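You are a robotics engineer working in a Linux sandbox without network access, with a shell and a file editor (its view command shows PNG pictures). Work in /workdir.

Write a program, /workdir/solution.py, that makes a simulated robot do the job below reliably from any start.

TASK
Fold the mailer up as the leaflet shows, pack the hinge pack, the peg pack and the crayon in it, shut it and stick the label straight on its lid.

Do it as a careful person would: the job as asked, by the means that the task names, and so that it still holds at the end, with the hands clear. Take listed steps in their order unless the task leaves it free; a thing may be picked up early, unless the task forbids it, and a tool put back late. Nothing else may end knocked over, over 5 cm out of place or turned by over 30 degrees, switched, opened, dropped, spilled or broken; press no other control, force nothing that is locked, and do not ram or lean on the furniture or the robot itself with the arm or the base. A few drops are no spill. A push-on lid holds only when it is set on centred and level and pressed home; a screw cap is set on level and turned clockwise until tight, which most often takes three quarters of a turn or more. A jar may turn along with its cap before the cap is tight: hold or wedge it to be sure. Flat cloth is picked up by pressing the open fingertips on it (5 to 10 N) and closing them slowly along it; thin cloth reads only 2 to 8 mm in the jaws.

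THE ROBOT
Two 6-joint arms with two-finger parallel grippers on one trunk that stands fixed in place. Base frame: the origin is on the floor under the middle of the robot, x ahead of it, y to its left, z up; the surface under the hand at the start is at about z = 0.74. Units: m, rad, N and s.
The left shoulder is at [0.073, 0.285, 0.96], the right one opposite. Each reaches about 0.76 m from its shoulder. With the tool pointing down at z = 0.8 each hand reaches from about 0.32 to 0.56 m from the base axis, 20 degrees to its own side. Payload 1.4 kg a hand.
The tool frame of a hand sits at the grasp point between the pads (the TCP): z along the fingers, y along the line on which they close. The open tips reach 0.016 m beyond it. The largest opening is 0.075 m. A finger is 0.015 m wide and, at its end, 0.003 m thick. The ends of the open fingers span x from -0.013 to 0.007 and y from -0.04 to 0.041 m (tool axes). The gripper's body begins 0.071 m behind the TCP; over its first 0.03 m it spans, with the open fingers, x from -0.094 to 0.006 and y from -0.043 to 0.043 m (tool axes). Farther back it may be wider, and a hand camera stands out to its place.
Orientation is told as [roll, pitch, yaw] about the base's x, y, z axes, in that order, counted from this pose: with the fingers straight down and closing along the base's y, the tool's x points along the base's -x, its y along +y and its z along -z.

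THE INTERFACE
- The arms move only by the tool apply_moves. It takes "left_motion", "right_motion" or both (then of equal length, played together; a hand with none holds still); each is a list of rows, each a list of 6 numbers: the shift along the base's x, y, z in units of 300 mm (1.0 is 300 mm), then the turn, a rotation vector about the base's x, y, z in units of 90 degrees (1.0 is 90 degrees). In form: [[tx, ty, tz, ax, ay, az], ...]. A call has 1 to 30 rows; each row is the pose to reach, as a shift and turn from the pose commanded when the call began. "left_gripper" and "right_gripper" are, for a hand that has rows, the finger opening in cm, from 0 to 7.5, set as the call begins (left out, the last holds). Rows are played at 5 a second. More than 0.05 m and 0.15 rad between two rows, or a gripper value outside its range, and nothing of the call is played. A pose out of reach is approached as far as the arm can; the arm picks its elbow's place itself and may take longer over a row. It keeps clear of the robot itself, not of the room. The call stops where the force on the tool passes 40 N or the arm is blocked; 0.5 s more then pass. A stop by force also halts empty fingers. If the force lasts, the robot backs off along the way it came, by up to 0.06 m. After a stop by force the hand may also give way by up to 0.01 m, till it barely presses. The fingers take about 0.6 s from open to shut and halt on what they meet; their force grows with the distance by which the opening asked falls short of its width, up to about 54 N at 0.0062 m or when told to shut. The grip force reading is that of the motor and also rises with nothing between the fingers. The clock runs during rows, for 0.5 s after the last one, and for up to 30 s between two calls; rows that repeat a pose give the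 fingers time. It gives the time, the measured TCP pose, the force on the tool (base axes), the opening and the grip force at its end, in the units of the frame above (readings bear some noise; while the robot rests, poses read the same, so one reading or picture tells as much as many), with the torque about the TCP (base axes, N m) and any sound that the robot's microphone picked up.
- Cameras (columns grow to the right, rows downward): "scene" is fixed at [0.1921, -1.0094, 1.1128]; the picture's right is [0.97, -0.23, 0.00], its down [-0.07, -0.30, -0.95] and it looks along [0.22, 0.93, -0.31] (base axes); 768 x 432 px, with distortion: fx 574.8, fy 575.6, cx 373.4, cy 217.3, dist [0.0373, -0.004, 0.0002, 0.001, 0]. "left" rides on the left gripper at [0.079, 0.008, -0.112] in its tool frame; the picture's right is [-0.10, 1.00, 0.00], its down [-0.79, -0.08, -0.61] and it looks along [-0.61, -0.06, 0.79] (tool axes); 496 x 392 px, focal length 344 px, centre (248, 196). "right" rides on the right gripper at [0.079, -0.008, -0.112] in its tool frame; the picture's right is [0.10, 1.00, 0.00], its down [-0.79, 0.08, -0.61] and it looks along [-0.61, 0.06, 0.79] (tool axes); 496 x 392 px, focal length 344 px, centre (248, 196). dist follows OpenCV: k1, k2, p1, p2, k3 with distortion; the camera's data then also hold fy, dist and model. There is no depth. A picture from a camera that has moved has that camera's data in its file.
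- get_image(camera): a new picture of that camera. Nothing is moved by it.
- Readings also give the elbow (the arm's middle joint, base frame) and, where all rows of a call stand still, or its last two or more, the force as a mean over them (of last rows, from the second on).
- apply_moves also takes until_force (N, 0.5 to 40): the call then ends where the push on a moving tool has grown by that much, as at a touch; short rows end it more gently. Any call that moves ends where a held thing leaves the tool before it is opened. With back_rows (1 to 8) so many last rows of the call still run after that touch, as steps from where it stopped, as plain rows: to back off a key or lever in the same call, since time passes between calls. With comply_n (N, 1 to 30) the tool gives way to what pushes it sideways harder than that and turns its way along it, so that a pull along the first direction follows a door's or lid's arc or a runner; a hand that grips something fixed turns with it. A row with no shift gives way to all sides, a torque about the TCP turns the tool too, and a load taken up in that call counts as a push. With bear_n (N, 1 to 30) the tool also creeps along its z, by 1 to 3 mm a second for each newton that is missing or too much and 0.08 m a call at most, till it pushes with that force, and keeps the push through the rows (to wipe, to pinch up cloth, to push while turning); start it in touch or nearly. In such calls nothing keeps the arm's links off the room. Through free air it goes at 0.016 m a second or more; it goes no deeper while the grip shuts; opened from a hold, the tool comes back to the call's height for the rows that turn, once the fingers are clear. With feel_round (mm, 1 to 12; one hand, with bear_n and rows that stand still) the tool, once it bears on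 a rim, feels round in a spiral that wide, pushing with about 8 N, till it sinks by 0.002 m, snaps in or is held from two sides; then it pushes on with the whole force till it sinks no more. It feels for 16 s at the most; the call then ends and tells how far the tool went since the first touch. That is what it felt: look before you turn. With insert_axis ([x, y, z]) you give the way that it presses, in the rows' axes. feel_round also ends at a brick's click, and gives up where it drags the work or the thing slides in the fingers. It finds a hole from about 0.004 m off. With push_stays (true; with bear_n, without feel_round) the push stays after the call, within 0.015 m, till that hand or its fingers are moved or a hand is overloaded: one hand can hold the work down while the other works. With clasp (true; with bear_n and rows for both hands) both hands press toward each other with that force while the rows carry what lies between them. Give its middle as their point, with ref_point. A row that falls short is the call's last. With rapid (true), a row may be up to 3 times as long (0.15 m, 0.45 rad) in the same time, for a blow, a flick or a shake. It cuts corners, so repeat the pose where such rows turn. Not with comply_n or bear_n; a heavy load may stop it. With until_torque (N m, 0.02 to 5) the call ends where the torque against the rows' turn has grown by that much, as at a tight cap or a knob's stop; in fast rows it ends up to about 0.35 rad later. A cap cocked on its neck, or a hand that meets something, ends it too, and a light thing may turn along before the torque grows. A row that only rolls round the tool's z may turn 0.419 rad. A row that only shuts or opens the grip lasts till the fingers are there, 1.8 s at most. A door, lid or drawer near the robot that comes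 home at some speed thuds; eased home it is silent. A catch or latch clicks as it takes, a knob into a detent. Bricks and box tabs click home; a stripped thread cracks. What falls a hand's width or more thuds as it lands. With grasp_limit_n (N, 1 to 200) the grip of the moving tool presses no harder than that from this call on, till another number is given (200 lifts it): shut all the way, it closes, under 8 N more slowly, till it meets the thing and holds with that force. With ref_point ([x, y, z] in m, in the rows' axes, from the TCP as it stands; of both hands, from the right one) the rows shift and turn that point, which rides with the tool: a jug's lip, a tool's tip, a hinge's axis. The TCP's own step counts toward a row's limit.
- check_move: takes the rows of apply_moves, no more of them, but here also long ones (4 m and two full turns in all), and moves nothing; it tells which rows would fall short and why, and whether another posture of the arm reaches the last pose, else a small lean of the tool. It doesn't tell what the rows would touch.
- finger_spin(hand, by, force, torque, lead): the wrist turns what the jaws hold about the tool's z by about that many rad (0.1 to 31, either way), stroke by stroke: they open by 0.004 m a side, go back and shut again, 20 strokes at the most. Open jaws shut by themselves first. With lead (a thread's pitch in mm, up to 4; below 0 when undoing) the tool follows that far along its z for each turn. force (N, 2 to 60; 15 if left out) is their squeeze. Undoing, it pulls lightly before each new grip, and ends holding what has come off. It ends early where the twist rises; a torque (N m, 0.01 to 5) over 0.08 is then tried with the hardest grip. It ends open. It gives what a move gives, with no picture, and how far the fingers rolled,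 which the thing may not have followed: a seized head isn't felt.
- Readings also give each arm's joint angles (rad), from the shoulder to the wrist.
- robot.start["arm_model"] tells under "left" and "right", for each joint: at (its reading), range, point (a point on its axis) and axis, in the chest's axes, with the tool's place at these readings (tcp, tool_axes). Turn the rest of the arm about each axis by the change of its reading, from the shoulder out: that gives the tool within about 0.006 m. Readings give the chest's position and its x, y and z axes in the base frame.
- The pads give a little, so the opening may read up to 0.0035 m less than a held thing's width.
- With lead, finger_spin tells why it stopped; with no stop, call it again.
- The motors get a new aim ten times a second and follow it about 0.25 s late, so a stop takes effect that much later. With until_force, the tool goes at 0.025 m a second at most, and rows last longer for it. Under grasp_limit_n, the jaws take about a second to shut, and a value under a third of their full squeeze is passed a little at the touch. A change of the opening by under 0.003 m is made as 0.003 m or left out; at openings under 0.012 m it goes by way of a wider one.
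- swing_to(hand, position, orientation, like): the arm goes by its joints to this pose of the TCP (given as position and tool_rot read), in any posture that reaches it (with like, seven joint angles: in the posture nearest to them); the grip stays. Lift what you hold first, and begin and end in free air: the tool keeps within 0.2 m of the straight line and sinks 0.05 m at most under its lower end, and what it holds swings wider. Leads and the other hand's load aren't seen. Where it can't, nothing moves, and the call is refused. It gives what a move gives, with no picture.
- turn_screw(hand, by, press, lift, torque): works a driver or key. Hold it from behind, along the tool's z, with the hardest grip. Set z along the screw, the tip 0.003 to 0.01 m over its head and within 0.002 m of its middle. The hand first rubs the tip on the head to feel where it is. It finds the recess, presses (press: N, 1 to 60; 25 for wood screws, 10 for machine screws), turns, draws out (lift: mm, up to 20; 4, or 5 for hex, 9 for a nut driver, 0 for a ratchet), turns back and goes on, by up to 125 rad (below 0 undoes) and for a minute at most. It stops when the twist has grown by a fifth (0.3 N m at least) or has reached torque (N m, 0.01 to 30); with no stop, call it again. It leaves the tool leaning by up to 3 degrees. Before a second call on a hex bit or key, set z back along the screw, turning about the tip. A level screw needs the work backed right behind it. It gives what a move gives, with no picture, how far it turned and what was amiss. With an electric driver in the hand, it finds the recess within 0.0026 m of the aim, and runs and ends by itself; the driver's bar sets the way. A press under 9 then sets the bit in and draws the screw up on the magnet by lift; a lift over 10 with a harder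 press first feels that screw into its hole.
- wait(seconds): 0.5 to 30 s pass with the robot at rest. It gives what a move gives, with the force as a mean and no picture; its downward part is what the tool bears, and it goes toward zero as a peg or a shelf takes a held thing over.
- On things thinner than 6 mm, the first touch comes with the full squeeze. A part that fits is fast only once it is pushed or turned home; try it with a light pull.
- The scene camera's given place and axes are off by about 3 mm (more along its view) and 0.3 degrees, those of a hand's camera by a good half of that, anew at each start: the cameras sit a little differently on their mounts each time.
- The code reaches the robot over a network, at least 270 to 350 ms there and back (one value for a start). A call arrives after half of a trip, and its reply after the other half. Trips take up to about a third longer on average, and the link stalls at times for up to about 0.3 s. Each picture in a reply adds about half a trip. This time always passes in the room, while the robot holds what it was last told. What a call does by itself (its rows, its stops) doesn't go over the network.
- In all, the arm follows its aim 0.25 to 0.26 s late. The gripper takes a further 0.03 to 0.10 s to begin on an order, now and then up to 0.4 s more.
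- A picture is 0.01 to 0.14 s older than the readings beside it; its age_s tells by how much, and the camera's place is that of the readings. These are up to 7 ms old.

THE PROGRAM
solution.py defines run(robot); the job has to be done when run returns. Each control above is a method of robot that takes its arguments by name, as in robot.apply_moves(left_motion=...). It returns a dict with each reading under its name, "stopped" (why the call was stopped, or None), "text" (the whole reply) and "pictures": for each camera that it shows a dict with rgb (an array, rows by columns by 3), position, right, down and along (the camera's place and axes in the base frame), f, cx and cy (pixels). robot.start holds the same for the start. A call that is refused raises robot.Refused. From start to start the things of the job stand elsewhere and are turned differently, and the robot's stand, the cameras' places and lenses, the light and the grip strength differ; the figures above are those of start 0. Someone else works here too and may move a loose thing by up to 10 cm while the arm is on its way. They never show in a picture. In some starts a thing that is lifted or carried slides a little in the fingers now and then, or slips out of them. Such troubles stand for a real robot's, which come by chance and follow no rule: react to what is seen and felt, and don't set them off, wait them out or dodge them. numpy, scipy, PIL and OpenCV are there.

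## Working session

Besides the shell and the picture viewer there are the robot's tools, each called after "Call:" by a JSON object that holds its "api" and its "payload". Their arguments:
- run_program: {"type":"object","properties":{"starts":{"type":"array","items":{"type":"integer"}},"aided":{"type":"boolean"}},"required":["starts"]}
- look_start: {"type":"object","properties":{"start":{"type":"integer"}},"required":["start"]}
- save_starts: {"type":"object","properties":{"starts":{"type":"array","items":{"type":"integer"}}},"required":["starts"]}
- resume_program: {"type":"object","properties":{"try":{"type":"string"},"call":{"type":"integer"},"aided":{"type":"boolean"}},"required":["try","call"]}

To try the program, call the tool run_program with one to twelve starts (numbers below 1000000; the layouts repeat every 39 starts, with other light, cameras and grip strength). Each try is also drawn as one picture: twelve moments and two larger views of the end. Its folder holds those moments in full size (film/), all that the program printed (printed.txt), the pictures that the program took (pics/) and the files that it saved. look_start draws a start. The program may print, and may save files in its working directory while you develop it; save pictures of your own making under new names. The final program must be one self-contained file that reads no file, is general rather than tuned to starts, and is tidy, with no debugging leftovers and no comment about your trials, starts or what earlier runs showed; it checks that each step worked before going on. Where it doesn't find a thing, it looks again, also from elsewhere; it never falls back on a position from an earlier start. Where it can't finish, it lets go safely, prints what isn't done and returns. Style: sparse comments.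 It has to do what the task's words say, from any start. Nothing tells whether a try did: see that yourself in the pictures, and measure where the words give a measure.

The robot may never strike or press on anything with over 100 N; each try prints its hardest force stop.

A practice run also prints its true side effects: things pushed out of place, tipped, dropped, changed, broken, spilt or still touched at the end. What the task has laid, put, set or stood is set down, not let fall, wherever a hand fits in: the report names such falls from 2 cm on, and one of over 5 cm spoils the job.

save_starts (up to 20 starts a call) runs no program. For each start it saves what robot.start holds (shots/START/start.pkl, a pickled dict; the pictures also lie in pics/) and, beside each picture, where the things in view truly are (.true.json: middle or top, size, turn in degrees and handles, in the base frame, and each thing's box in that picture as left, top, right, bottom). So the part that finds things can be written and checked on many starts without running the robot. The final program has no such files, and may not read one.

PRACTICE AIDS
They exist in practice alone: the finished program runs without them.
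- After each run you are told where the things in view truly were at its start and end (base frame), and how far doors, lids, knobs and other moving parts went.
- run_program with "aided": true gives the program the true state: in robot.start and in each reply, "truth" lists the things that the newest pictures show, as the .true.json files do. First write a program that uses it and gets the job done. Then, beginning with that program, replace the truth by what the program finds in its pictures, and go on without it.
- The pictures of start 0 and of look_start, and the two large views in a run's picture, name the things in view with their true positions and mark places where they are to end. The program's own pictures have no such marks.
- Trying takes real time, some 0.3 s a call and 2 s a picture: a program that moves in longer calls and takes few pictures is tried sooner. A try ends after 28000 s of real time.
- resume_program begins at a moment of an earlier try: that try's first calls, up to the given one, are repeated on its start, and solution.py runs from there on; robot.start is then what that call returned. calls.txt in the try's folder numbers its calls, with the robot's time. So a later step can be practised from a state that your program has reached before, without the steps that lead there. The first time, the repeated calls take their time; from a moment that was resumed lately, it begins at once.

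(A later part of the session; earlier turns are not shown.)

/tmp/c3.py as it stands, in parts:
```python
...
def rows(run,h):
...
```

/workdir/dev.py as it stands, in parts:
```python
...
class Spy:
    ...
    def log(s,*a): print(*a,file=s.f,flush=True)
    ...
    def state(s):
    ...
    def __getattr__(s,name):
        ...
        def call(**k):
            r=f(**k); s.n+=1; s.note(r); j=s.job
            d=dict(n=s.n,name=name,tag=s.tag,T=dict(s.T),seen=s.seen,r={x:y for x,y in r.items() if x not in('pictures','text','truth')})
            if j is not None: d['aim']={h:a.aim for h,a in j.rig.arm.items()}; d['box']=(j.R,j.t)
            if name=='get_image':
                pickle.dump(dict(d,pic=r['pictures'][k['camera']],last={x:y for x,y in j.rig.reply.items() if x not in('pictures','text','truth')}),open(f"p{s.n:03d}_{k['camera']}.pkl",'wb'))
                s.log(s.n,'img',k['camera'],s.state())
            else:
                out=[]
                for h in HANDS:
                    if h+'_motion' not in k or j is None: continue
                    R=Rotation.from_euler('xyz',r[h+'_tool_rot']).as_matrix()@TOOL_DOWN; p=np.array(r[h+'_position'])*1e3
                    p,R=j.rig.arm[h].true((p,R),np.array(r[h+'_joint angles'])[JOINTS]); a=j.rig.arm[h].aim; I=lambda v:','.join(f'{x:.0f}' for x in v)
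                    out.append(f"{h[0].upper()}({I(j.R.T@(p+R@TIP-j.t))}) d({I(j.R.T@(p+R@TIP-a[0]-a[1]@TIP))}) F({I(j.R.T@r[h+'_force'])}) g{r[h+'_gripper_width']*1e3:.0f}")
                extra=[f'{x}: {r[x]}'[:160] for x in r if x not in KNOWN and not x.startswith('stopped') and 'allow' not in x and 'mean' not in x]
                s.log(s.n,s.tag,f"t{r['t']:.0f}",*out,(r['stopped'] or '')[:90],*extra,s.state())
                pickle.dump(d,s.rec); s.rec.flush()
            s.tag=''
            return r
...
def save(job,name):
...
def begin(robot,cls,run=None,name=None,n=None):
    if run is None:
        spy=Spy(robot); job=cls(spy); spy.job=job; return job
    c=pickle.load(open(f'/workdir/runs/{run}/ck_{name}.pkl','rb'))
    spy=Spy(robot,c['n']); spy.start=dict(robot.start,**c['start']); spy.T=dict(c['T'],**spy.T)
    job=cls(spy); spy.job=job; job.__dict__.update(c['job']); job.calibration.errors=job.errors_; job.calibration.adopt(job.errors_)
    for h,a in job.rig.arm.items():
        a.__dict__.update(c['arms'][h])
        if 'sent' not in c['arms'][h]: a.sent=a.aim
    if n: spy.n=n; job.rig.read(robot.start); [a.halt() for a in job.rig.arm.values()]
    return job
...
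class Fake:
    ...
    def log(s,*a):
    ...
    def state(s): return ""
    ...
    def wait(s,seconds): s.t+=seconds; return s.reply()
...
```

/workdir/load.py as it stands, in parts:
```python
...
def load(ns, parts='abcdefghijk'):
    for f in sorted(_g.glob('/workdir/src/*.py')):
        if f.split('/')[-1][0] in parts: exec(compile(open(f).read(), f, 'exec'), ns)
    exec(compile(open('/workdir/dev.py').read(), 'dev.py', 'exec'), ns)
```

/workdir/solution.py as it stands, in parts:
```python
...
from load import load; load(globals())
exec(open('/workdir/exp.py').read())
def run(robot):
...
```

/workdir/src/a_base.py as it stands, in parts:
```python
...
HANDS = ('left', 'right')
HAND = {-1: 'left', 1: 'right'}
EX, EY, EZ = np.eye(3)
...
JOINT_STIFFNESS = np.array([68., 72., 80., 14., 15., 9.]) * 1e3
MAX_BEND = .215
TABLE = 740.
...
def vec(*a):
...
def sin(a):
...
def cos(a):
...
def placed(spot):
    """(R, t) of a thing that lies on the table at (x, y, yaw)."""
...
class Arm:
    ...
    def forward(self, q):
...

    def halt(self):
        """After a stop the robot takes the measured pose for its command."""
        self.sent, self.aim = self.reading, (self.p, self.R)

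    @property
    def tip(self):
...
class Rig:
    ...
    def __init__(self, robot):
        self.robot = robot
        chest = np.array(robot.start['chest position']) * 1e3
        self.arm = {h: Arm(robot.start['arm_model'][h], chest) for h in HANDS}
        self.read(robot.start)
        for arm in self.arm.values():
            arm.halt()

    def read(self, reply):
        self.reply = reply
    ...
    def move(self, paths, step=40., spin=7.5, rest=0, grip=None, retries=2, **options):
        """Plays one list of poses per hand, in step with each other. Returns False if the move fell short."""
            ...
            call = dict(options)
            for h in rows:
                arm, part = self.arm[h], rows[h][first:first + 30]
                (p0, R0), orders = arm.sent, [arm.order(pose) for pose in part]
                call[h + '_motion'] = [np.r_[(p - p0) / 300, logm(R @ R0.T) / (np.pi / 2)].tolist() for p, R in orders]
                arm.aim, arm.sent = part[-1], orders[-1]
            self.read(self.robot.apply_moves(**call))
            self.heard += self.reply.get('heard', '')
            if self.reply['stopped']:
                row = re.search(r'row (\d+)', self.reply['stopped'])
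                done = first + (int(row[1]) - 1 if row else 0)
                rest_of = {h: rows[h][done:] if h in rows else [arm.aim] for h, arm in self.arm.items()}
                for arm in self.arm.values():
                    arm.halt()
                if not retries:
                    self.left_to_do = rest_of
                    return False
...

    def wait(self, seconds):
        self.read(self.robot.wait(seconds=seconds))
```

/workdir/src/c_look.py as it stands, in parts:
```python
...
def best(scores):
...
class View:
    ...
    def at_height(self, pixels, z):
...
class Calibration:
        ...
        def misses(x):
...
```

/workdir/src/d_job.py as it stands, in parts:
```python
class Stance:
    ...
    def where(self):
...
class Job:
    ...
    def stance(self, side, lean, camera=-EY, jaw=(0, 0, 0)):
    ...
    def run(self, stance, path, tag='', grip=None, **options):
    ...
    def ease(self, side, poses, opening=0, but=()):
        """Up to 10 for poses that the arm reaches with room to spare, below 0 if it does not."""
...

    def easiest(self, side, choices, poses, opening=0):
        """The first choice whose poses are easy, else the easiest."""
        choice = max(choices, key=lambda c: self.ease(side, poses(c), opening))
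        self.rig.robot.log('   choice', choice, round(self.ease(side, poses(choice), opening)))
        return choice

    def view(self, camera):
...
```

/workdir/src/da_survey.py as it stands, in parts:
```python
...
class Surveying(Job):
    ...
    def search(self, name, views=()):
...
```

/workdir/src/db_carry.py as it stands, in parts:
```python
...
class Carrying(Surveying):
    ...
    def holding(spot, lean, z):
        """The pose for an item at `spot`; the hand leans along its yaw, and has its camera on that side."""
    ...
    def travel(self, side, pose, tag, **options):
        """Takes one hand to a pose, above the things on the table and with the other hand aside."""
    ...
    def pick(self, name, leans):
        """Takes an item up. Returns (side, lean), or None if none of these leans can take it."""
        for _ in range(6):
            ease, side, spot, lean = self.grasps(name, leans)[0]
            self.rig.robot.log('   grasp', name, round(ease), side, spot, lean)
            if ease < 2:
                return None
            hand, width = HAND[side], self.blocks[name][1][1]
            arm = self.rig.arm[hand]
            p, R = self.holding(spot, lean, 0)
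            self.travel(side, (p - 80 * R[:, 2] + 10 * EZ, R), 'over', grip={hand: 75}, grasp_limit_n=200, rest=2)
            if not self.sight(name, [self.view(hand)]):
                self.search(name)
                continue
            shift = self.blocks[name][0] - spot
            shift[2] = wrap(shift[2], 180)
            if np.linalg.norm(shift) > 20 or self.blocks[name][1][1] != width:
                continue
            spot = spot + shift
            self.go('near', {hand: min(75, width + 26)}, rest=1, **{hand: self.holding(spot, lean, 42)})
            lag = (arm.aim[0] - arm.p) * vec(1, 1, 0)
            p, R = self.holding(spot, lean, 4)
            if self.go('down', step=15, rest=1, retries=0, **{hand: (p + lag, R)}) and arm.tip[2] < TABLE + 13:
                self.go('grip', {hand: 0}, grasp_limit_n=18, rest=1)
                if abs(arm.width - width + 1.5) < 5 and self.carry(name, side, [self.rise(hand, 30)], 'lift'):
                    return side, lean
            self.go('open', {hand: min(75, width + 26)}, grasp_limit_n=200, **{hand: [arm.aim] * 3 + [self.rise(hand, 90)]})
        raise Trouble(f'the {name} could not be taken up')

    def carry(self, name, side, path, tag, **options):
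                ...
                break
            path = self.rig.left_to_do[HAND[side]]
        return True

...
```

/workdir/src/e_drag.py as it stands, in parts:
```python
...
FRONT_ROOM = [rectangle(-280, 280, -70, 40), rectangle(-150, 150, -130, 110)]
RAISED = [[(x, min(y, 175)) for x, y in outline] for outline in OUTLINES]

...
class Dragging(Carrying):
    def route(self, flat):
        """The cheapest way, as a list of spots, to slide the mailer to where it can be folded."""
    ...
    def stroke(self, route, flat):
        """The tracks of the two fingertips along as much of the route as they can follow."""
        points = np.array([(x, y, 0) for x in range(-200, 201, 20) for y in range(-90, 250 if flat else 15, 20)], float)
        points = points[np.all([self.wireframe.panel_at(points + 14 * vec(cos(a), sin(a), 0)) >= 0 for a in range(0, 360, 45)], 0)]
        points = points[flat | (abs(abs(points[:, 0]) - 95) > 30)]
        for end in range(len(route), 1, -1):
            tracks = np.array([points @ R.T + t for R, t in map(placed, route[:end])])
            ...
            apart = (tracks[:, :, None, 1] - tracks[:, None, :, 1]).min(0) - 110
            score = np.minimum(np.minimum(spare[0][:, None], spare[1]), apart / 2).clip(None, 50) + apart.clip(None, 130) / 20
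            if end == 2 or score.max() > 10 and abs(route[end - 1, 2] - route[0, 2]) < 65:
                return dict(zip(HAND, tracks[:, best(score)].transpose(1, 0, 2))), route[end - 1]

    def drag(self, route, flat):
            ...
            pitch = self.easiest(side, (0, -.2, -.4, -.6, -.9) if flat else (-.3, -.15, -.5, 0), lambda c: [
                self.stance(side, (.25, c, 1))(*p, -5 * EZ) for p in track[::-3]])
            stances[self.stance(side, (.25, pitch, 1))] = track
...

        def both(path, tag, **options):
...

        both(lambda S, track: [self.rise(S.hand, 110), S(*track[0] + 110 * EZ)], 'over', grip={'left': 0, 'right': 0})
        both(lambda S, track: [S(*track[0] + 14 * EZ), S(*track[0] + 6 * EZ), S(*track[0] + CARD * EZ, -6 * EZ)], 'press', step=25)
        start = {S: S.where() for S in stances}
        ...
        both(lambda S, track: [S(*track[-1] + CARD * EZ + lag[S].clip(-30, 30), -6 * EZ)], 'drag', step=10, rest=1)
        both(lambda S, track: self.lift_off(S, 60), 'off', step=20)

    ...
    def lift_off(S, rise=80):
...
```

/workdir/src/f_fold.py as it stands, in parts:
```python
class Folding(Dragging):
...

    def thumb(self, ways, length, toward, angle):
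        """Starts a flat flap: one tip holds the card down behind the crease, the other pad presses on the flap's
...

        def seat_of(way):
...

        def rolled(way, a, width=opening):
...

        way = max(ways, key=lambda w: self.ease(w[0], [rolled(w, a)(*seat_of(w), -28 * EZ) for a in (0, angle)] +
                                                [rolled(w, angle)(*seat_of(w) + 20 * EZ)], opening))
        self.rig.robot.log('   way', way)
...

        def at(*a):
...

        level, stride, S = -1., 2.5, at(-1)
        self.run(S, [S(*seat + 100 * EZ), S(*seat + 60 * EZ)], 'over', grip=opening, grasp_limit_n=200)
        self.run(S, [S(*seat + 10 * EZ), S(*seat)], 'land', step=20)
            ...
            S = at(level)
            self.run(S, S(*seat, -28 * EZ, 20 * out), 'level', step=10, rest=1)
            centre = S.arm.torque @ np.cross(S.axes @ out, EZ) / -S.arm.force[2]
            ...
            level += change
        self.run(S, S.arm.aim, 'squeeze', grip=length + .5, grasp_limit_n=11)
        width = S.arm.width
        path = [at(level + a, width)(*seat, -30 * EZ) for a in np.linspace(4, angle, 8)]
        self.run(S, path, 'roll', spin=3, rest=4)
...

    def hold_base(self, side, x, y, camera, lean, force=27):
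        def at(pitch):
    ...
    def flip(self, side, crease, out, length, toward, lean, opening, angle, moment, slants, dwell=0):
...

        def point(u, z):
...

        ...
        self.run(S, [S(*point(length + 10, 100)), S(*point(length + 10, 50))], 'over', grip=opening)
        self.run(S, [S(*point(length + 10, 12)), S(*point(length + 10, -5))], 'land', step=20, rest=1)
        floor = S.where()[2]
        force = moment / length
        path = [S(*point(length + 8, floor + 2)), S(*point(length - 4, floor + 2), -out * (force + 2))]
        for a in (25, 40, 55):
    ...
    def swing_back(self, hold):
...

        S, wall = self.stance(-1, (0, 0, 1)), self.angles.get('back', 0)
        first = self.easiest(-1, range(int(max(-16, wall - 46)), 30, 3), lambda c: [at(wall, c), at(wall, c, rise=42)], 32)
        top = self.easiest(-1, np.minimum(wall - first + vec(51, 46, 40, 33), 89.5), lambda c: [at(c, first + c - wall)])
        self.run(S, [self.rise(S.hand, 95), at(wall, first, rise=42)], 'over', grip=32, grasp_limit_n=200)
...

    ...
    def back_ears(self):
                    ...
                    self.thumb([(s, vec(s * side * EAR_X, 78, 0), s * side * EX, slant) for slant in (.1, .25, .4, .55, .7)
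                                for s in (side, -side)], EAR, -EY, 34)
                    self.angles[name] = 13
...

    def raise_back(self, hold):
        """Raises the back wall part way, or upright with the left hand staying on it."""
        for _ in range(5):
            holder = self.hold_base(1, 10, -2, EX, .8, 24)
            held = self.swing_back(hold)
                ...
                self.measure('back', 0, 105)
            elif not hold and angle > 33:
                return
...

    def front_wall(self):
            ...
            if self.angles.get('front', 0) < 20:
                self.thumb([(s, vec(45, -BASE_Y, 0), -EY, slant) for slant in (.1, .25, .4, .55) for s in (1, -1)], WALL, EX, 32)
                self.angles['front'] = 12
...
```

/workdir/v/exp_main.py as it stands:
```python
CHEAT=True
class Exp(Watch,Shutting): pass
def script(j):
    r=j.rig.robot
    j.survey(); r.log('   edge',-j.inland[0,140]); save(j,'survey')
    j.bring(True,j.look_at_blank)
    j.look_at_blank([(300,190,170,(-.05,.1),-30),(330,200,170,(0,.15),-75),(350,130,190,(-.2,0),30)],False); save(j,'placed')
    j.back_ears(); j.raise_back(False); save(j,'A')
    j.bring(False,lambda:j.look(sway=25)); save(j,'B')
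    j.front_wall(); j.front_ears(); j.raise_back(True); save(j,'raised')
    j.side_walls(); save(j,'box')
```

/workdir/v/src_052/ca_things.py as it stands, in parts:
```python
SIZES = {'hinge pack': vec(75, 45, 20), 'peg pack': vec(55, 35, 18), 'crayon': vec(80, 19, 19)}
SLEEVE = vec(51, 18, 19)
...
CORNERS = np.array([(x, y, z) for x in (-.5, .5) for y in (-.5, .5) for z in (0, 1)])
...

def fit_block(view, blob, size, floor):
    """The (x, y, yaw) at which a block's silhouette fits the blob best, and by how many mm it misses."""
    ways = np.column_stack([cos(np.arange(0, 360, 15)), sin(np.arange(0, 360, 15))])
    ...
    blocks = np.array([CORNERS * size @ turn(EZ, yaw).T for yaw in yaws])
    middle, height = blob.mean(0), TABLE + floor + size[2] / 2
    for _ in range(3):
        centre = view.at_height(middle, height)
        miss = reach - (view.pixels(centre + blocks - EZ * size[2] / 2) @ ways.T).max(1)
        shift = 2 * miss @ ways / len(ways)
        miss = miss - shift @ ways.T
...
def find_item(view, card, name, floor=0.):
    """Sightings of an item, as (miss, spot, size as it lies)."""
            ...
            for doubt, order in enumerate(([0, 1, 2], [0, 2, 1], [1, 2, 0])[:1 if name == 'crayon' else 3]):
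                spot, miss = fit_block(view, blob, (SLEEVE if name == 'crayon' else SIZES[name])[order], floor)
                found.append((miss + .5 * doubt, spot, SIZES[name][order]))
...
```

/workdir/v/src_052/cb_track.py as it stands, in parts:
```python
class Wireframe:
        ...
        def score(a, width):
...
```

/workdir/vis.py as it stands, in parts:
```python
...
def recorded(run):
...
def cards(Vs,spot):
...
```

```bash
cd /workdir && cp v/exp_main.py exp.py
python - <<'E'
p='/workdir/src/a_base.py'; s=open(p).read()
s=s.replace("MAX_BEND = .215","MAX_BEND = .2")
s=s.replace('''    def halt(self):
        """After a stop the robot takes the measured pose for its command."""
        self.sent, self.aim = self.reading, (self.p, self.R)

''','')
s=s.replace('''        for arm in self.arm.values():
            arm.halt()

    def read(''','''        for arm in self.arm.values():
            arm.sent, arm.aim = arm.reading, (arm.p, arm.R)

    def read(''')
a=s.index("            if self.reply['stopped']:"); b=s.index("    def wait(self")
s=s[:a]+'''            stopped = self.reply['stopped']
            if stopped or any('out of reach' in key for key in self.reply):
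                row = re.search(r'row (\\d+)', stopped or '')
                done = first + (int(row[1]) if row else len(part)) - 1
                self.undone = {h: rows[h][done:] if h in rows else [self.arm[h].aim] for h in (HANDS if stopped else rows)}
                for h in self.undone:
                    self.halt(h)
                if not stopped or not retries:
                    return False
                heard = self.heard
                arrived = self.move(self.undone, step, spin, retries=retries - 1, **options)
                self.heard += heard
                return arrived
        return True

    def halt(self, hand):
        """A move that falls short leaves the commanded pose unknown; this makes it the measured one."""
        arm, reply = self.arm[hand], self.reply
        arm.sent, arm.aim = arm.reading, (arm.p, arm.R)
        try:
            self.read(self.robot.swing_to(hand=hand, position=list(reply[hand + '_position']),
                                          orientation=list(reply[hand + '_tool_rot']), like=list(reply[hand + '_joint angles'])))
        except self.robot.Refused:
            pass

'''+s[b:]
open(p,'w').write(s)

p='/workdir/dev.py'; s=open(p).read()
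s=s.replace("[a.halt() for a in job.rig.arm.values()]","[job.rig.halt(h) for h in HANDS]")
s=s.replace("s.log(s.n,s.tag,f\"t{r['t']:.0f}\",*out,(r['stopped'] or '')[:90],*extra,s.state())","st=re.sub(r'stopped in row (\\d+) \\((.)\\w+ hand\\): (the )?',r'STOP\\1\\2 ',r['stopped'] or '')[:48]\n                if name!='swing_to': s.log(s.n,s.tag,f\"t{r['t']:.0f}\",*out,st,*[e.replace(' hand out of reach, approached as far as the arm can',' OUT OF REACH')[:30] for e in extra],s.state())")
open(p,'w').write(s)

p='/workdir/src/db_carry.py'; s=open(p).read()
s=s.replace("self.rig.left_to_do[","self.rig.undone[")
open(p,'w').write(s)

p='/workdir/src/ca_things.py'; s=open(p).read()
s=s.replace('''def fit_block(view, blob, size, floor):
    """The (x, y, yaw) at which a block's silhouette fits the blob best, and by how many mm it misses."""''','''def fit_block(view, blob, size, floor, ends=True):
    """The (x, y, yaw) at which a block's silhouette fits the blob best, and by how many mm it misses."""''')
s=s.replace('''    middle, height = blob.mean(0), TABLE + floor + size[2] / 2
''','''    middle, height = blob.mean(0), TABLE + floor + size[2] / 2
    if not ends:
        x, y, _ = view.place - view.at_height(middle, height)
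        blocks[np.outer(y * cos(yaws) - x * sin(yaws), CORNERS[:, 1]) < size[1] / 4, 2] = size[2]
''')
s=s.replace("(SLEEVE if name == 'crayon' else SIZES[name])[order], floor)","(SLEEVE if name == 'crayon' else SIZES[name])[order], floor, name != 'crayon')")
open(p,'w').write(s)

p='/workdir/src/d_job.py'; s=open(p).read()
s=s.replace('''    def easiest(self, side, choices, poses, opening=0):''','''    def easiest(self, side, choices, poses, opening=0, enough=10):''')
s=s.replace("key=lambda c: self.ease(side, poses(c), opening))","key=lambda c: min(self.ease(side, poses(c), opening), enough))")
open(p,'w').write(s)

p='/workdir/src/e_drag.py'; s=open(p).read()
a=s.index("        points = np.array([(x, y, 0) for x in range(-200"); b=s.index("        for end in range(len(route), 1, -1):")
s=s[:a]+'''        points = np.array([(s * x, y, 0.) for x, y in TOUCHES if flat or y < 20 for s in (-1, 1)])
        merit = np.linalg.norm(points[:, None] - points, axis=2).clip(0, 330) / 8
'''+s[b:]
s=s.replace('''            score = np.minimum(np.minimum(spare[0][:, None], spare[1]), apart / 2).clip(None, 50) + apart.clip(None, 130) / 20
            if end == 2 or score.max() > 10 and abs(route[end - 1, 2] - route[0, 2]) < 65:
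                return dict(zip(HAND, tracks[:, best(score)].transpose(1, 0, 2))), route[end - 1]
''','''            spare = np.minimum(np.minimum(spare[0][:, None], spare[1]), apart / 2)
            if end == 2 or spare.max() > 0 and abs(route[end - 1, 2] - route[0, 2]) < 65:
                pair = best(np.where(spare > 0, merit + spare.clip(0, 30) / 2, spare))
                return dict(zip(HAND, tracks[:, pair].transpose(1, 0, 2))), route[end - 1]
''')
s=s.replace('''RAISED = [''','''# Fingertips slide the card best on its small panels.
TOUCHES = [(190, -22), (190, 0), (190, 22), (127, -25), (127, 0), (127, 25), (117, -80), (60, -83), (117, 80), (105, 170), (45, 240)]
RAISED = [''')
a=s.index("        both(lambda S, track: [S(*track[0] + 14 * EZ)"); b=s.index("        both(lambda S, track: self.lift_off(S, 60)")
s=s[:a]+'''        both(lambda S, track: [S(*track[0] + 14 * EZ), S(*track[0] + 5 * EZ), S(*track[0] + CARD * EZ, -9 * EZ)], 'press', step=20)
        start = {S: S.where() for S in stances}

        def sliding(S, track):
            ways = np.gradient(track, axis=0)
            return [S(*p + CARD * EZ, 4.5 * way / max(np.linalg.norm(way), 3) - 9 * EZ) for p, way in zip(track, ways)]

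        both(sliding, 'drag', step=12, rest=1)
        lag = {S: (track[-1] - track[0] - S.where() + start[S]) * vec(1, 1, 0) for S, track in stances.items()}
        if max(map(np.linalg.norm, lag.values())) > 4:
            both(lambda S, track: [(S.arm.aim[0] + S.axes @ lag[S].clip(-20, 20), S.arm.aim[1])], 'drag', step=10, rest=1)
'''+s[b:]
s=s.replace("self.stance(side, (.25, c, 1))(*p, -5 * EZ) for p in track[::-3]])","self.stance(side, (.25, c, 1))(*p + z * EZ, -5 * EZ) for p in track[[0, len(track) // 2, -1]] for z in (0, 100)])")
s=s.replace("min(y, 175)","min(y, 200)")
open(p,'w').write(s)

p='/workdir/src/f_fold.py'; s=open(p).read()
s=s.replace("def thumb(self, ways, length, toward, angle):","def thumb(self, ways, length, toward, angle, force):")
s=s.replace('''[rolled(w, a)(*seat_of(w), -28 * EZ) for a in (0, angle)] +
                                                [rolled(w, angle)(*seat_of(w) + 20 * EZ)], opening))''','''[rolled(w, a)(*seat_of(w), -force * EZ) for a in (0, angle)] +
                                                    [rolled(w, angle)(*seat_of(w) + 15 * EZ), rolled(w, 0)(*seat_of(w) + 80 * EZ)], opening), 5))''').replace("key=lambda w: self.ease(w[0]","key=lambda w: min(self.ease(w[0]")
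s=s.replace("S(*seat + 100 * EZ), S(*seat + 60 * EZ)","S(*seat + 80 * EZ)")
s=s.replace("S(*seat, -28 * EZ, 20 * out)","S(*seat, -force * EZ, 20 * out)").replace("(*seat, -30 * EZ)","(*seat, -(force + 2) * EZ)").replace("grasp_limit_n=11)","grasp_limit_n=.4 * force)")
s=s.replace("EAR, -EY, 34)","EAR, -EY, 34, 20)").replace("WALL, EX, 32)","WALL, EX, 32, 28)")
s=s.replace('''        self.run(S, [S(*point(length + 10, 12)), S(*point(length + 10, -5))], 'land', step=20, rest=1)
        floor = S.where()[2]
        force = moment / length
''','''        self.run(S, [S(*point(length + 10, 10)), S(*point(length + 10, 1))], 'land', step=20, rest=1)
        floor, force = -.5, moment / length
''')
s=s.replace("lambda c: [at(wall, c), at(wall, c, rise=42)], 32)","lambda c: [at(wall, c), at(wall, c, rise=42)], 32, 3)")
s=s.replace("lambda c: [at(c, first + c - wall)])","lambda c: [at(c, first + c - wall)], 0, 4)")
s=s.replace("        for _ in range(5):\n            holder = self.hold_base(1, 10","        for _ in range(7):\n            holder = self.hold_base(1, 10").replace("not hold and angle > 33","not hold and angle > 27")
open(p,'w').write(s)
p='/workdir/exp.py'; s=open(p).read()
s=s.replace("j.back_ears(); j.raise_back(False); save(j,'A')\n","j.back_ears()\n    if j.spot[0]<376: j.raise_back(False)\n    save(j,'A')\n")
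open(p,'w').write(s)
E
cat > /tmp/d3.py <<'E'
exec(open('/workdir/vis.py').read())
Vs=recorded('053_start22'); card=cards(Vs[:18],vec(446,49,-29))
for V in Vs:
    if V.d['n'] in(38,44,50): print([(round(m,1),s) for m,s,_ in find_item(V,card[V.camera],'crayon')],V.d['T']['crayon']['centre'])
E
python /tmp/d3.py
```

```text
[(np.float64(2.8), array([ 421.8, -110. ,   34. ])), (np.float64(5.3), array([432.6, -66.3,  51. ])), (np.float64(48.0), array([1551.7, 1528.7,  157. ])), (np.float64(2.8), array([ 423., -109.,   35.]))] [0.402, -0.142, 0.749]
[(np.float64(2.8), array([ 425.6, -109.1,   33. ])), (np.float64(5.5), array([357. ,  23.7, 122. ])), (np.float64(53.9), array([1612.1, 1587.6,  156. ])), (np.float64(1.4), array([ 415.1, -121.5,   43. ]))] [0.402, -0.142, 0.749]
[(np.float64(2.9), array([ 423.2, -110.2,   33. ])), (np.float64(4.6), array([352.3,  -3.1,  72. ])), (np.float64(7.0), array([435.6, -42.7,  89. ])), (np.float64(52.3), array([1574.2, 1538.6,  156. ])), (np.float64(1.2), array([ 412.7, -123. ,   43. ]))] [0.402, -0.142, 0.749]
```

```bash
cd /workdir && python - <<'E'
p='/workdir/src/db_carry.py'; s=open(p).read()
s=s.replace('''            p, R = self.holding(spot, lean, 0)
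            self.travel(side, (p - 80 * R[:, 2] + 10 * EZ, R), 'over', grip={hand: 75}, grasp_limit_n=200, rest=2)
''','''
            def watching(a, z):
                p, R = self.holding(spot, a, z)
                return p + placed(spot)[0] @ EX * (z - 80 + a) * .6, R

            view = self.easiest(side, [(a, z) for a in (0, 12, lean) for z in (90, 125)], lambda c: [watching(*c)], 75, 5)
            self.travel(side, watching(*view), 'over', grip={hand: 75}, grasp_limit_n=200, rest=2)
''')
open(p,'w').write(s)
E
```

```text
(no output)
```

Call:
{"api": "run_program", "payload": {"starts": [25,22,6,12,33], "aided": true}}

```text
start 25: the program ran to its end; ended at 633 s after 257 calls; force stops 0; side effects: none; picture: runs/055_start25/film.png
truly, at the start (base frame, m): mailer middle [0.401, -0.025, 0.741], turned -102.0 degrees; hinge pack middle [0.4, 0.317, 0.75], turned -66.0 degrees; mailer inside top [0.405, -0.026, 0.743], turned -102.0 degrees; peg pack middle [0.509, 0.283, 0.749], turned 38.0 degrees; crayon middle [0.332, -0.349, 0.749], turned -53.0 degrees; label middle [0.552, -0.335, 0.815], turned -100.0 degrees; mailer right wall top middle [0.368, -0.182, 0.741], turned to 0.0 degrees (shut 90.0, open 0.0); mailer right inner wall middle [0.361, -0.213, 0.741], turned to 0.0 degrees (shut 90.0, open 0.0); mailer left front ear middle [0.346, 0.108, 0.741], turned to -0.0 degrees (shut 90.0, open 0.0); mailer right outer wall middle [0.375, -0.15, 0.741], turned to -0.0 degrees (shut 90.0, open 0.0); mailer right back ear middle [0.456, -0.158, 0.741], turned to 0.0 degrees (shut 90.0, open 0.0); mailer right front ear middle [0.297, -0.124, 0.741], turned to -0.0 degrees (shut 90.0, open 0.0); mailer left outer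 wall middle [0.428, 0.099, 0.741], turned to -0.0 degrees (shut 90.0, open 0.0); mailer left wall top middle [0.435, 0.131, 0.741], turned to 0.0 degrees (shut 90.0, open 0.0); mailer front wall middle [0.32, -0.008, 0.741], turned to 0.0 degrees (shut 90.0, open 0.0); mailer left inner wall middle [0.441, 0.162, 0.741], turned to 0.0 degrees (shut 90.0, open 0.0)
truly, at the end (base frame, m): mailer middle [0.404, 0.022, 0.741], turned -89.0 degrees; hinge pack middle [0.4, 0.317, 0.75], turned -66.0 degrees; mailer inside top [0.408, 0.022, 0.743], turned -89.0 degrees; peg pack middle [0.509, 0.283, 0.749], turned 38.0 degrees; crayon middle [0.332, -0.349, 0.749], turned -53.0 degrees; label middle [0.552, -0.335, 0.815], turned -100.0 degrees; mailer right inner wall middle [0.408, -0.132, 0.785], turned to 73.5 degrees (shut 90.0, open 0.0); mailer left front ear middle [0.348, 0.135, 0.772], turned to 33.9 degrees (shut 90.0, open 0.0); mailer right front ear middle [0.361, -0.084, 0.776], turned to 67.1 degrees (shut 90.0, open 0.0); mailer right wall top middle [0.409, -0.136, 0.755], turned to 19.1 degrees (shut 90.0, open 0.0); mailer left inner wall middle [0.4, 0.213, 0.742], turned to 0.1 degrees (shut 90.0, open 0.0); mailer left wall top middle [0.4, 0.181, 0.742], turned to 0.5 degrees (shut 90.0, open 0.0); mailer left outer wall middle [0.401, 0.149, 0.742], turned to 0.0 degrees (shut 90.0, open 0.0); mailer right outer wall middle [0.408, -0.105, 0.748], turned to 12.1 degrees (shut 90.0, open 0.0); mailer left back ear middle [0.459, 0.119, 0.778], turned to 87.3 degrees (shut 90.0, open 0.0); mailer right back ear middle [0.464, -0.072, 0.778], turned to 89.2 degrees (shut 90.0, open 0.0)
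truly, parts that move: mailer right wall top turns from 90 (shut) to 0 (open) degrees: 0 at the start, -0.3 to 56.6 on the way, 19.1 at the end; mailer right inner wall turns from 90 (shut) to 0 (open) degrees: 0 at the start, -0.2 to 124.7 on the way, 73.5 at the end; mailer left front ear turns from 90 (shut) to 0 (open) degrees: -0 at the start, -0 to 151.6 on the way, 33.9 at the end; mailer right outer wall turns from 90 (shut) to 0 (open) degrees: -0 at the start, -0.6 to 90.5 on the way, 12.1 at the end; mailer right back ear turns from 90 (shut) to 0 (open) degrees: 0 at the start, 0 to 165.7 on the way, 89.2 at the end; mailer right front ear turns from 90 (shut) to 0 (open) degrees: -0 at the start, -0 to 151.9 on the way, 67.1 at the end; mailer left outer wall turns from 90 (shut) to 0 (open) degrees: -0 at the start, -0 to 7.8 on the way, 0 at the end; mailer left wall top turns from 90 (shut) to 0 (open) degrees: 0 at the start, -0.1 to 0.6 on the way, 0.5 at the end

start 22: the program ran to its end; ended at 749 s after 303 calls; force stops 0; side effects: none; picture: runs/055_start22/film.png
truly, at the start (base frame, m): mailer middle [0.446, 0.049, 0.741], turned -29.0 degrees; hinge pack middle [0.314, 0.353, 0.75], turned -112.0 degrees; mailer inside top [0.448, 0.052, 0.743], turned -29.0 degrees; peg pack middle [0.393, 0.516, 0.749], turned -111.0 degrees; crayon middle [0.402, -0.142, 0.749], turned 43.0 degrees; label middle [0.501, -0.175, 0.815], turned -73.0 degrees; mailer left back ear middle [0.381, 0.177, 0.741], turned to 0.0 degrees (shut 90.0, open 0.0); mailer left inner wall middle [0.278, 0.141, 0.741], turned to 0.0 degrees (shut 90.0, open 0.0); mailer left wall top middle [0.306, 0.125, 0.741], turned to 0.0 degrees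 (shut 90.0, open 0.0); mailer left lid wing middle [0.431, 0.245, 0.742], turned to 0.0 degrees (shut 90.0, open 0.0); mailer left outer wall middle [0.334, 0.11, 0.741], turned to -0.0 degrees (shut 90.0, open 0.0); mailer back wall middle [0.486, 0.122, 0.741], turned to -0.0 degrees (shut 90.0, open 0.0); mailer left front ear middle [0.303, 0.034, 0.741], turned to -0.0 degrees (shut 90.0, open 0.0); mailer lid middle [0.525, 0.193, 0.741], turned to -0.0 degrees (shut 90.0, open 0.0); mailer tuck flap middle [0.562, 0.261, 0.741], turned to 0.0 degrees (shut 90.0, open 0.0); mailer front wall middle [0.407, -0.024, 0.741], turned to 0.0 degrees (shut 90.0, open 0.0)
truly, at the end (base frame, m): mailer middle [0.404, 0.112, 0.741], turned -87.0 degrees; hinge pack middle [0.469, 0.456, 0.75], turned -159.0 degrees; mailer inside top [0.408, 0.112, 0.743], turned -87.0 degrees; peg pack middle [0.393, 0.516, 0.749], turned -111.0 degrees; crayon middle [0.475, -0.312, 0.749], turned -2.0 degrees; label middle [0.501, -0.175, 0.815], turned -73.0 degrees; mailer right inner wall middle [0.41, -0.034, 0.786], turned to 80.5 degrees (shut 90.0, open 0.0); mailer left front ear middle [0.352, 0.222, 0.773], turned to 42.6 degrees (shut 90.0, open 0.0); mailer right wall top middle [0.411, -0.045, 0.759], turned to 23.1 degrees (shut 90.0, open 0.0); mailer right front ear middle [0.368, 0.009, 0.774], turned to 73.3 degrees (shut 90.0, open 0.0); mailer left inner wall middle [0.395, 0.304, 0.742], turned to 0.1 degrees (shut 90.0, open 0.0); mailer left wall top middle [0.396, 0.272, 0.742], turned to 0.4 degrees (shut 90.0, open 0.0); mailer right outer wall middle [0.41, -0.014, 0.749], turned to 15.1 degrees (shut 90.0, open 0.0); mailer left outer wall middle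 [0.398, 0.24, 0.742], turned to 0.0 degrees (shut 90.0, open 0.0); mailer left back ear middle [0.455, 0.212, 0.778], turned to 85.0 degrees (shut 90.0, open 0.0); mailer right back ear middle [0.464, 0.019, 0.778], turned to 87.6 degrees (shut 90.0, open 0.0)
truly, parts that move: mailer left back ear turns from 90 (shut) to 0 (open) degrees: 0 at the start, 0 to 159 on the way, 85 at the end; mailer left inner wall turns from 90 (shut) to 0 (open) degrees: 0 at the start, 0 to 0.1 on the way, 0.1 at the end; mailer left wall top turns from 90 (shut) to 0 (open) degrees: 0 at the start, 0 to 0.4 on the way, 0.4 at the end; mailer left lid wing turns from 90 (shut) to 0 (open) degrees: 0 at the start, 0 to 0.1 on the way, 0.1 at the end; mailer left outer wall turns from 90 (shut) to 0 (open) degrees: -0 at the start, -0 to 8 on the way, 0 at the end; mailer back wall turns from 90 (shut) to 0 (open) degrees: -0 at the start, -0 to 91.3 on the way, 46.3 at the end; mailer left front ear turns from 90 (shut) to 0 (open) degrees: -0 at the start, -0 to 150.9 on the way, 42.6 at the end; mailer lid turns from 90 (shut) to 0 (open) degrees: -0 at the start, -1.2 to 0.3 on the way, 0.3 at the end

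start 6: the program ran to its end; ended at 853 s after 334 calls; force stops 0; side effects: none; picture: runs/055_start6/film.png
truly, at the start (base frame, m): mailer middle [0.494, -0.043, 0.741], turned 102.0 degrees; hinge pack middle [0.26, 0.227, 0.75], turned 172.0 degrees; mailer inside top [0.49, -0.044, 0.743], turned 102.0 degrees; peg pack middle [0.447, 0.23, 0.749], turned -144.0 degrees; crayon middle [0.365, -0.281, 0.749], turned -72.0 degrees; label middle [0.315, -0.43, 0.815], turned -91.0 degrees; mailer left lid wing middle [0.355, -0.183, 0.741], turned to 0.0 degrees (shut 90.0, open 0.0); mailer tuck flap middle [0.257, -0.093, 0.741], turned to -0.0 degrees (shut 90.0, open 0.0); mailer lid middle [0.333, -0.077, 0.741], turned to -0.0 degrees (shut 90.0, open 0.0); mailer right lid wing middle [0.31, 0.029, 0.741], turned to 0.0 degrees (shut 90.0, open 0.0); mailer left back ear middle [0.438, -0.176, 0.741], turned to 0.0 degrees (shut 90.0, open 0.0); mailer back wall middle [0.413, -0.06, 0.741], turned to -0.0 degrees (shut 90.0, open 0.0); mailer right back ear middle [0.39, 0.056, 0.741], turned to 0.0 degrees (shut 90.0, open 0.0); mailer left outer wall middle [0.52, -0.168, 0.741], turned to -0.0 degrees (shut 90.0, open 0.0); mailer right inner wall middle [0.455, 0.145, 0.741], turned to 0.0 degrees (shut 90.0, open 0.0); mailer right wall top middle [0.461, 0.114, 0.741], turned to 0.0 degrees (shut 90.0, open 0.0)
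truly, at the end (base frame, m): mailer middle [0.41, 0.096, 0.741], turned -85.0 degrees; hinge pack middle [0.443, 0.393, 0.75], turned 124.0 degrees; mailer inside top [0.414, 0.096, 0.743], turned -85.0 degrees; peg pack middle [0.539, 0.322, 0.749], turned 113.0 degrees; crayon middle [0.487, -0.348, 0.749], turned 175.0 degrees; label middle [0.315, -0.43, 0.815], turned -91.0 degrees; mailer right inner wall middle [0.424, -0.063, 0.785], turned to 71.3 degrees (shut 90.0, open 0.0); mailer left front ear middle [0.351, 0.201, 0.774], turned to 50.0 degrees (shut 90.0, open 0.0); mailer right front ear middle [0.374, -0.012, 0.776], turned to 67.1 degrees (shut 90.0, open 0.0); mailer right wall top middle [0.424, -0.062, 0.755], turned to 10.9 degrees (shut 90.0, open 0.0); mailer left inner wall middle [0.392, 0.287, 0.742], turned to 0.1 degrees (shut 90.0, open 0.0); mailer left wall top middle [0.395, 0.255, 0.742], turned to 0.2 degrees (shut 90.0, open 0.0); mailer left outer wall middle [0.398, 0.223, 0.742], turned to 0.0 degrees (shut 90.0, open 0.0); mailer right outer wall middle [0.421, -0.031, 0.748], turned to 12.0 degrees (shut 90.0, open 0.0); mailer left back ear middle [0.456, 0.197, 0.778], turned to 85.0 degrees (shut 90.0, open 0.0); mailer right back ear middle [0.473, 0.006, 0.778], turned to 88.9 degrees (shut 90.0, open 0.0)
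truly, parts that move: mailer left lid wing turns from 90 (shut) to 0 (open) degrees: 0 at the start, 0 to 0.4 on the way, 0.4 at the end; mailer tuck flap turns from 90 (shut) to 0 (open) degrees: -0 at the start, -0 to -0 on the way, 0 at the end; mailer lid turns from 90 (shut) to 0 (open) degrees: -0 at the start, -3.3 to -0 on the way, -3.2 at the end; mailer right lid wing turns from 90 (shut) to 0 (open) degrees: 0 at the start, -0.4 to 0.5 on the way, -0.4 at the end; mailer left back ear turns from 90 (shut) to 0 (open) degrees: 0 at the start, 0 to 158.5 on the way, 85 at the end; mailer back wall turns from 90 (shut) to 0 (open) degrees: -0 at the start, -0 to 91.4 on the way, 47.9 at the end; mailer right back ear turns from 90 (shut) to 0 (open) degrees: 0 at the start, 0 to 165.6 on the way, 88.9 at the end; mailer left outer wall turns from 90 (shut) to 0 (open) degrees: -0 at the start, -0 to 7.5 on the way, 0 at the end

start 12: the program ran to its end; ended at 648 s after 259 calls; force stops 1, the hardest at 40 N; side effects: none; picture: runs/055_start12/film.png
truly, at the start (base frame, m): mailer middle [0.475, -0.043, 0.741], turned -88.0 degrees; hinge pack middle [0.448, 0.385, 0.75], turned -35.0 degrees; mailer inside top [0.479, -0.043, 0.743], turned -88.0 degrees; peg pack middle [0.557, 0.298, 0.749], turned -153.0 degrees; crayon middle [0.42, -0.395, 0.749], turned -106.0 degrees; label middle [0.554, -0.29, 0.815], turned -95.0 degrees; mailer left front ear middle [0.388, 0.072, 0.741], turned to -0.0 degrees (shut 90.0, open 0.0); mailer right front ear middle [0.399, -0.165, 0.741], turned to -0.0 degrees (shut 90.0, open 0.0); mailer front wall middle [0.392, -0.047, 0.741], turned to 0.0 degrees (shut 90.0, open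 0.0); mailer left wall top middle [0.468, 0.117, 0.741], turned to 0.0 degrees (shut 90.0, open 0.0); mailer left inner wall middle [0.467, 0.148, 0.741], turned to 0.0 degrees (shut 90.0, open 0.0); mailer left outer wall middle [0.47, 0.084, 0.741], turned to -0.0 degrees (shut 90.0, open 0.0); mailer right outer wall middle [0.481, -0.17, 0.741], turned to -0.0 degrees (shut 90.0, open 0.0); mailer right wall top middle [0.482, -0.203, 0.741], turned to 0.0 degrees (shut 90.0, open 0.0); mailer right inner wall middle [0.483, -0.234, 0.741], turned to 0.0 degrees (shut 90.0, open 0.0); mailer left back ear middle [0.551, 0.079, 0.741], turned to 0.0 degrees (shut 90.0, open 0.0)
truly, at the end (base frame, m): mailer middle [0.422, 0.032, 0.741], turned -81.0 degrees; hinge pack middle [0.448, 0.385, 0.75], turned -35.0 degrees; mailer inside top [0.426, 0.033, 0.743], turned -81.0 degrees; peg pack middle [0.557, 0.298, 0.749], turned -153.0 degrees; crayon middle [0.42, -0.395, 0.749], turned -106.0 degrees; label middle [0.554, -0.29, 0.815], turned -95.0 degrees; mailer right inner wall middle [0.444, -0.109, 0.789], turned to 72.3 degrees (shut 90.0, open 0.0); mailer left front ear middle [0.357, 0.136, 0.773], turned to 43.3 degrees (shut 90.0, open 0.0); mailer right wall top middle [0.446, -0.122, 0.762], turned to 31.6 degrees (shut 90.0, open 0.0); mailer right front ear middle [0.395, -0.074, 0.776], turned to 74.2 degrees (shut 90.0, open 0.0); mailer left inner wall middle [0.393, 0.222, 0.742], turned to 0.1 degrees (shut 90.0, open 0.0); mailer right outer wall middle [0.441, -0.092, 0.75], turned to 17.9 degrees (shut 90.0, open 0.0); mailer left wall top middle [0.398, 0.19, 0.742], turned to 0.3 degrees (shut 90.0, open 0.0); mailer left outer wall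 middle [0.403, 0.158, 0.742], turned to 0.0 degrees (shut 90.0, open 0.0); mailer right back ear middle [0.492, -0.055, 0.778], turned to 86.2 degrees (shut 90.0, open 0.0); mailer left back ear middle [0.463, 0.136, 0.778], turned to 85.8 degrees (shut 90.0, open 0.0)
truly, parts that move: mailer left front ear turns from 90 (shut) to 0 (open) degrees: -0 at the start, -0 to 151 on the way, 43.3 at the end; mailer right front ear turns from 90 (shut) to 0 (open) degrees: -0 at the start, -0 to 151.5 on the way, 74.2 at the end; mailer front wall turns from 90 (shut) to 0 (open) degrees: 0 at the start, 0 to 129.8 on the way, 68.6 at the end; mailer left wall top turns from 90 (shut) to 0 (open) degrees: 0 at the start, -0.1 to 0.3 on the way, 0.3 at the end; mailer left inner wall turns from 90 (shut) to 0 (open) degrees: 0 at the start, 0 to 0.1 on the way, 0.1 at the end; mailer left outer wall turns from 90 (shut) to 0 (open) degrees: -0 at the start, -0 to 7.7 on the way, 0 at the end; mailer right outer wall turns from 90 (shut) to 0 (open) degrees: -0 at the start, -0.8 to 90.6 on the way, 17.9 at the end; mailer right wall top turns from 90 (shut) to 0 (open) degrees: 0 at the start, -0.5 to 58.2 on the way, 31.6 at the end

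start 33: the program ran to its end; ended at 639 s after 241 calls; force stops 0; side effects: none; picture: runs/055_start33/film.png
truly, at the start (base frame, m): mailer middle [0.28, -0.041, 0.741], turned -72.0 degrees; hinge pack middle [0.271, 0.301, 0.75], turned 39.0 degrees; mailer inside top [0.284, -0.04, 0.743], turned -72.0 degrees; peg pack middle [0.332, 0.168, 0.749], turned 165.0 degrees; crayon middle [0.233, -0.366, 0.749], turned -50.0 degrees; label middle [0.401, -0.271, 0.815], turned -112.0 degrees; mailer right outer wall middle [0.319, -0.163, 0.741], turned to -0.0 degrees (shut 90.0, open 0.0); mailer right wall top middle [0.329, -0.194, 0.741], turned to 0.0 degrees (shut 90.0, open 0.0); mailer right back ear middle [0.394, -0.13, 0.741], turned to 0.0 degrees (shut 90.0, open 0.0); mailer right inner wall middle [0.339, -0.224, 0.741], turned to 0.0 degrees (shut 90.0, open 0.0); label feeder middle [0.437, -0.285, 0.777], turned -112.0 degrees; mailer right front ear middle [0.239, -0.179, 0.741], turned to -0.0 degrees (shut 90.0, open 0.0); mailer right lid wing middle [0.471, -0.094, 0.741], turned to 0.0 degrees (shut 90.0, open 0.0); mailer left outer wall middle [0.242, 0.08, 0.741], turned to -0.0 degrees (shut 90.0, open 0.0); mailer back wall middle [0.36, -0.016, 0.741], turned to -0.0 degrees (shut 90.0, open 0.0); mailer left wall top middle [0.232, 0.111, 0.741], turned to 0.0 degrees (shut 90.0, open 0.0)
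truly, at the end (base frame, m): mailer middle [0.401, 0.087, 0.742], turned -78.0 degrees; hinge pack middle [0.487, 0.419, 0.75], turned 15.0 degrees; mailer inside top [0.405, 0.087, 0.743], turned -78.0 degrees; peg pack middle [0.403, 0.497, 0.749], turned -151.0 degrees; crayon middle [0.233, -0.366, 0.749], turned -50.0 degrees; label middle [0.401, -0.271, 0.815], turned -112.0 degrees; mailer right front ear middle [0.363, -0.043, 0.767], turned to 0.1 degrees (shut 90.0, open 0.0); mailer left front ear middle [0.313, 0.189, 0.767], turned to 0.0 degrees (shut 90.0, open 0.0); mailer right inner wall middle [0.441, -0.101, 0.742], turned to 0.1 degrees (shut 90.0, open 0.0); mailer right wall top middle [0.434, -0.07, 0.742], turned to -0.1 degrees (shut 90.0, open 0.0); mailer left inner wall middle [0.36, 0.274, 0.742], turned to 0.0 degrees (shut 90.0, open 0.0); mailer left wall top middle [0.367, 0.243, 0.742], turned to -0.1 degrees (shut 90.0, open 0.0); mailer right outer wall middle [0.427, -0.038, 0.742], turned to 0.0 degrees (shut 90.0, open 0.0); mailer left outer wall middle [0.374, 0.211, 0.742], turned to 0.2 degrees (shut 90.0, open 0.0); mailer right back ear middle [0.486, 0.009, 0.775], turned to 92.7 degrees (shut 90.0, open 0.0); mailer left back ear middle [0.446, 0.195, 0.775], turned to 86.4 degrees (shut 90.0, open 0.0)
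truly, parts that move: mailer right outer wall turns from 90 (shut) to 0 (open) degrees: -0 at the start, -0 to 0.1 on the way, 0 at the end; mailer right wall top turns from 90 (shut) to 0 (open) degrees: 0 at the start, -0.1 to 0.2 on the way, -0.1 at the end; mailer right back ear turns from 90 (shut) to 0 (open) degrees: 0 at the start, 0 to 172 on the way, 92.7 at the end; mailer right inner wall turns from 90 (shut) to 0 (open) degrees: 0 at the start, 0 to 0.1 on the way, 0.1 at the end; mailer right front ear turns from 90 (shut) to 0 (open) degrees: -0 at the start, -0 to 0.1 on the way, 0.1 at the end; mailer right lid wing turns from 90 (shut) to 0 (open) degrees: 0 at the start, 0 to 0.1 on the way, 0.1 at the end; mailer left outer wall turns from 90 (shut) to 0 (open) degrees: -0 at the start, -0 to 0.2 on the way, 0.2 at the end; mailer back wall turns from 90 (shut) to 0 (open) degrees: -0 at the start, -0 to 66.4 on the way, 28.2 at the end
TROUBLE the front wall would not fold
```

```bash
cd /workdir && cat > sm <<'E'
#!/bin/bash
# sm RUN: one-screen summary of each try
for d in /workdir/runs/$1*; do echo "## ${d##*/}: strokes $(grep -c stroke $d/log.txt) stops $(grep -c STOP $d/log.txt) reach $(grep -c 'OUT OF' $d/log.txt)"; grep -E '^==|MEASURE|!!!|TROUBLE|Error|clicks|CHECK' $d/log.txt | sed -E 's/== (\w+) at call ([0-9]+).*/[\1 \2]/; s/ +MEASURE //; s/ true /\//; s/ +/ /g' | tr '\n' ';' | cut -c1-${2:-700}; echo; done
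E
chmod +x sm; ./sm 055
```

```text
## 055_start12: strokes 2 stops 3 reach 0
[survey 26];[placed 54];beL 86/86 ;beR 89/91 ;[A 100];[B 100];F 76/77 ;feL 85/84 ;feR 85/84 ; LOOK err [11.2 9.2 -3. ] moved [18.7 10.7 -2.9] !!!;B -1/26 !!!;B 39/40 ;B 88/91 ;[raised 196]; clicks 0; clicks 0; LOOK err [ -9.9 -10.6 2.7] moved [-18.1 -10.2 1.1] !!!;[box 259];

## 055_start22: strokes 5 stops 0 reach 1
[survey 26];[placed 88];beL 82/85 ;beR 86/88 ;B 22/21 ;B 33/33 ;[A 165];[B 183];F 76/76 ;feL 90/84 !!!;feR 84/84 ;B 85/86 ;[raised 246]; clicks 0; clicks 0;[box 303];

## 055_start25: strokes 1 stops 0 reach 0
[survey 26];[placed 45];beL -1/0 ;beL 89/87 ;beR 90/89 ;[A 109];[B 109];F 75/74 ;feL 84/84 ;feR 88/84 ; LOOK err [13.5 -3.6 0.6] moved [18.1 -2.1 0.5] !!!;B 0/21 !!!;B 34/34 ;B 88/88 ;[raised 200]; clicks 0; LOOK err [ -4.7 -28.1 -1.9] moved [ 3.4 -6.1 -3.2] !!!; clicks 0; LOOK err [-11.6 -7.1 1.4] moved [-14.6 5.9 -0.6] !!!;[box 257];

## 055_start33: strokes 3 stops 1 reach 0
[survey 26];[placed 79];beL 87/87 ;beR 90/93 ;B 30/31 ;[A 145];[B 177]; LOOK err [-2. 5.4 -1.5] moved [18.7 1.9 7.5] !!!;F 40/43 ;F 68/69 ;F 74/69 ;F 74/69 ;TROUBLE the front wall would not fold;

## 055_start6: strokes 5 stops 3 reach 0
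[survey 26];[placed 113];beL 0/0 ;beL 86/85 ;beR 88/89 ;[A 186];[B 186];F 76/74 ;feL 88/84 ;feR 86/84 ; LOOK err [11.9 9.1 -2.4] moved [18.7 9.9 -2.4] !!!;B -1/25 !!!;B 39/40 ;B 88/90 ;[raised 277]; clicks 0; LOOK err [ 6.6 -56.8 0.6] moved [ 7.5 -18.7 0.8] !!!; clicks 0; LOOK err [-12.8 -1.1 1.4] moved [-9.8 14.9 0.4] !!!;[box 334];
```

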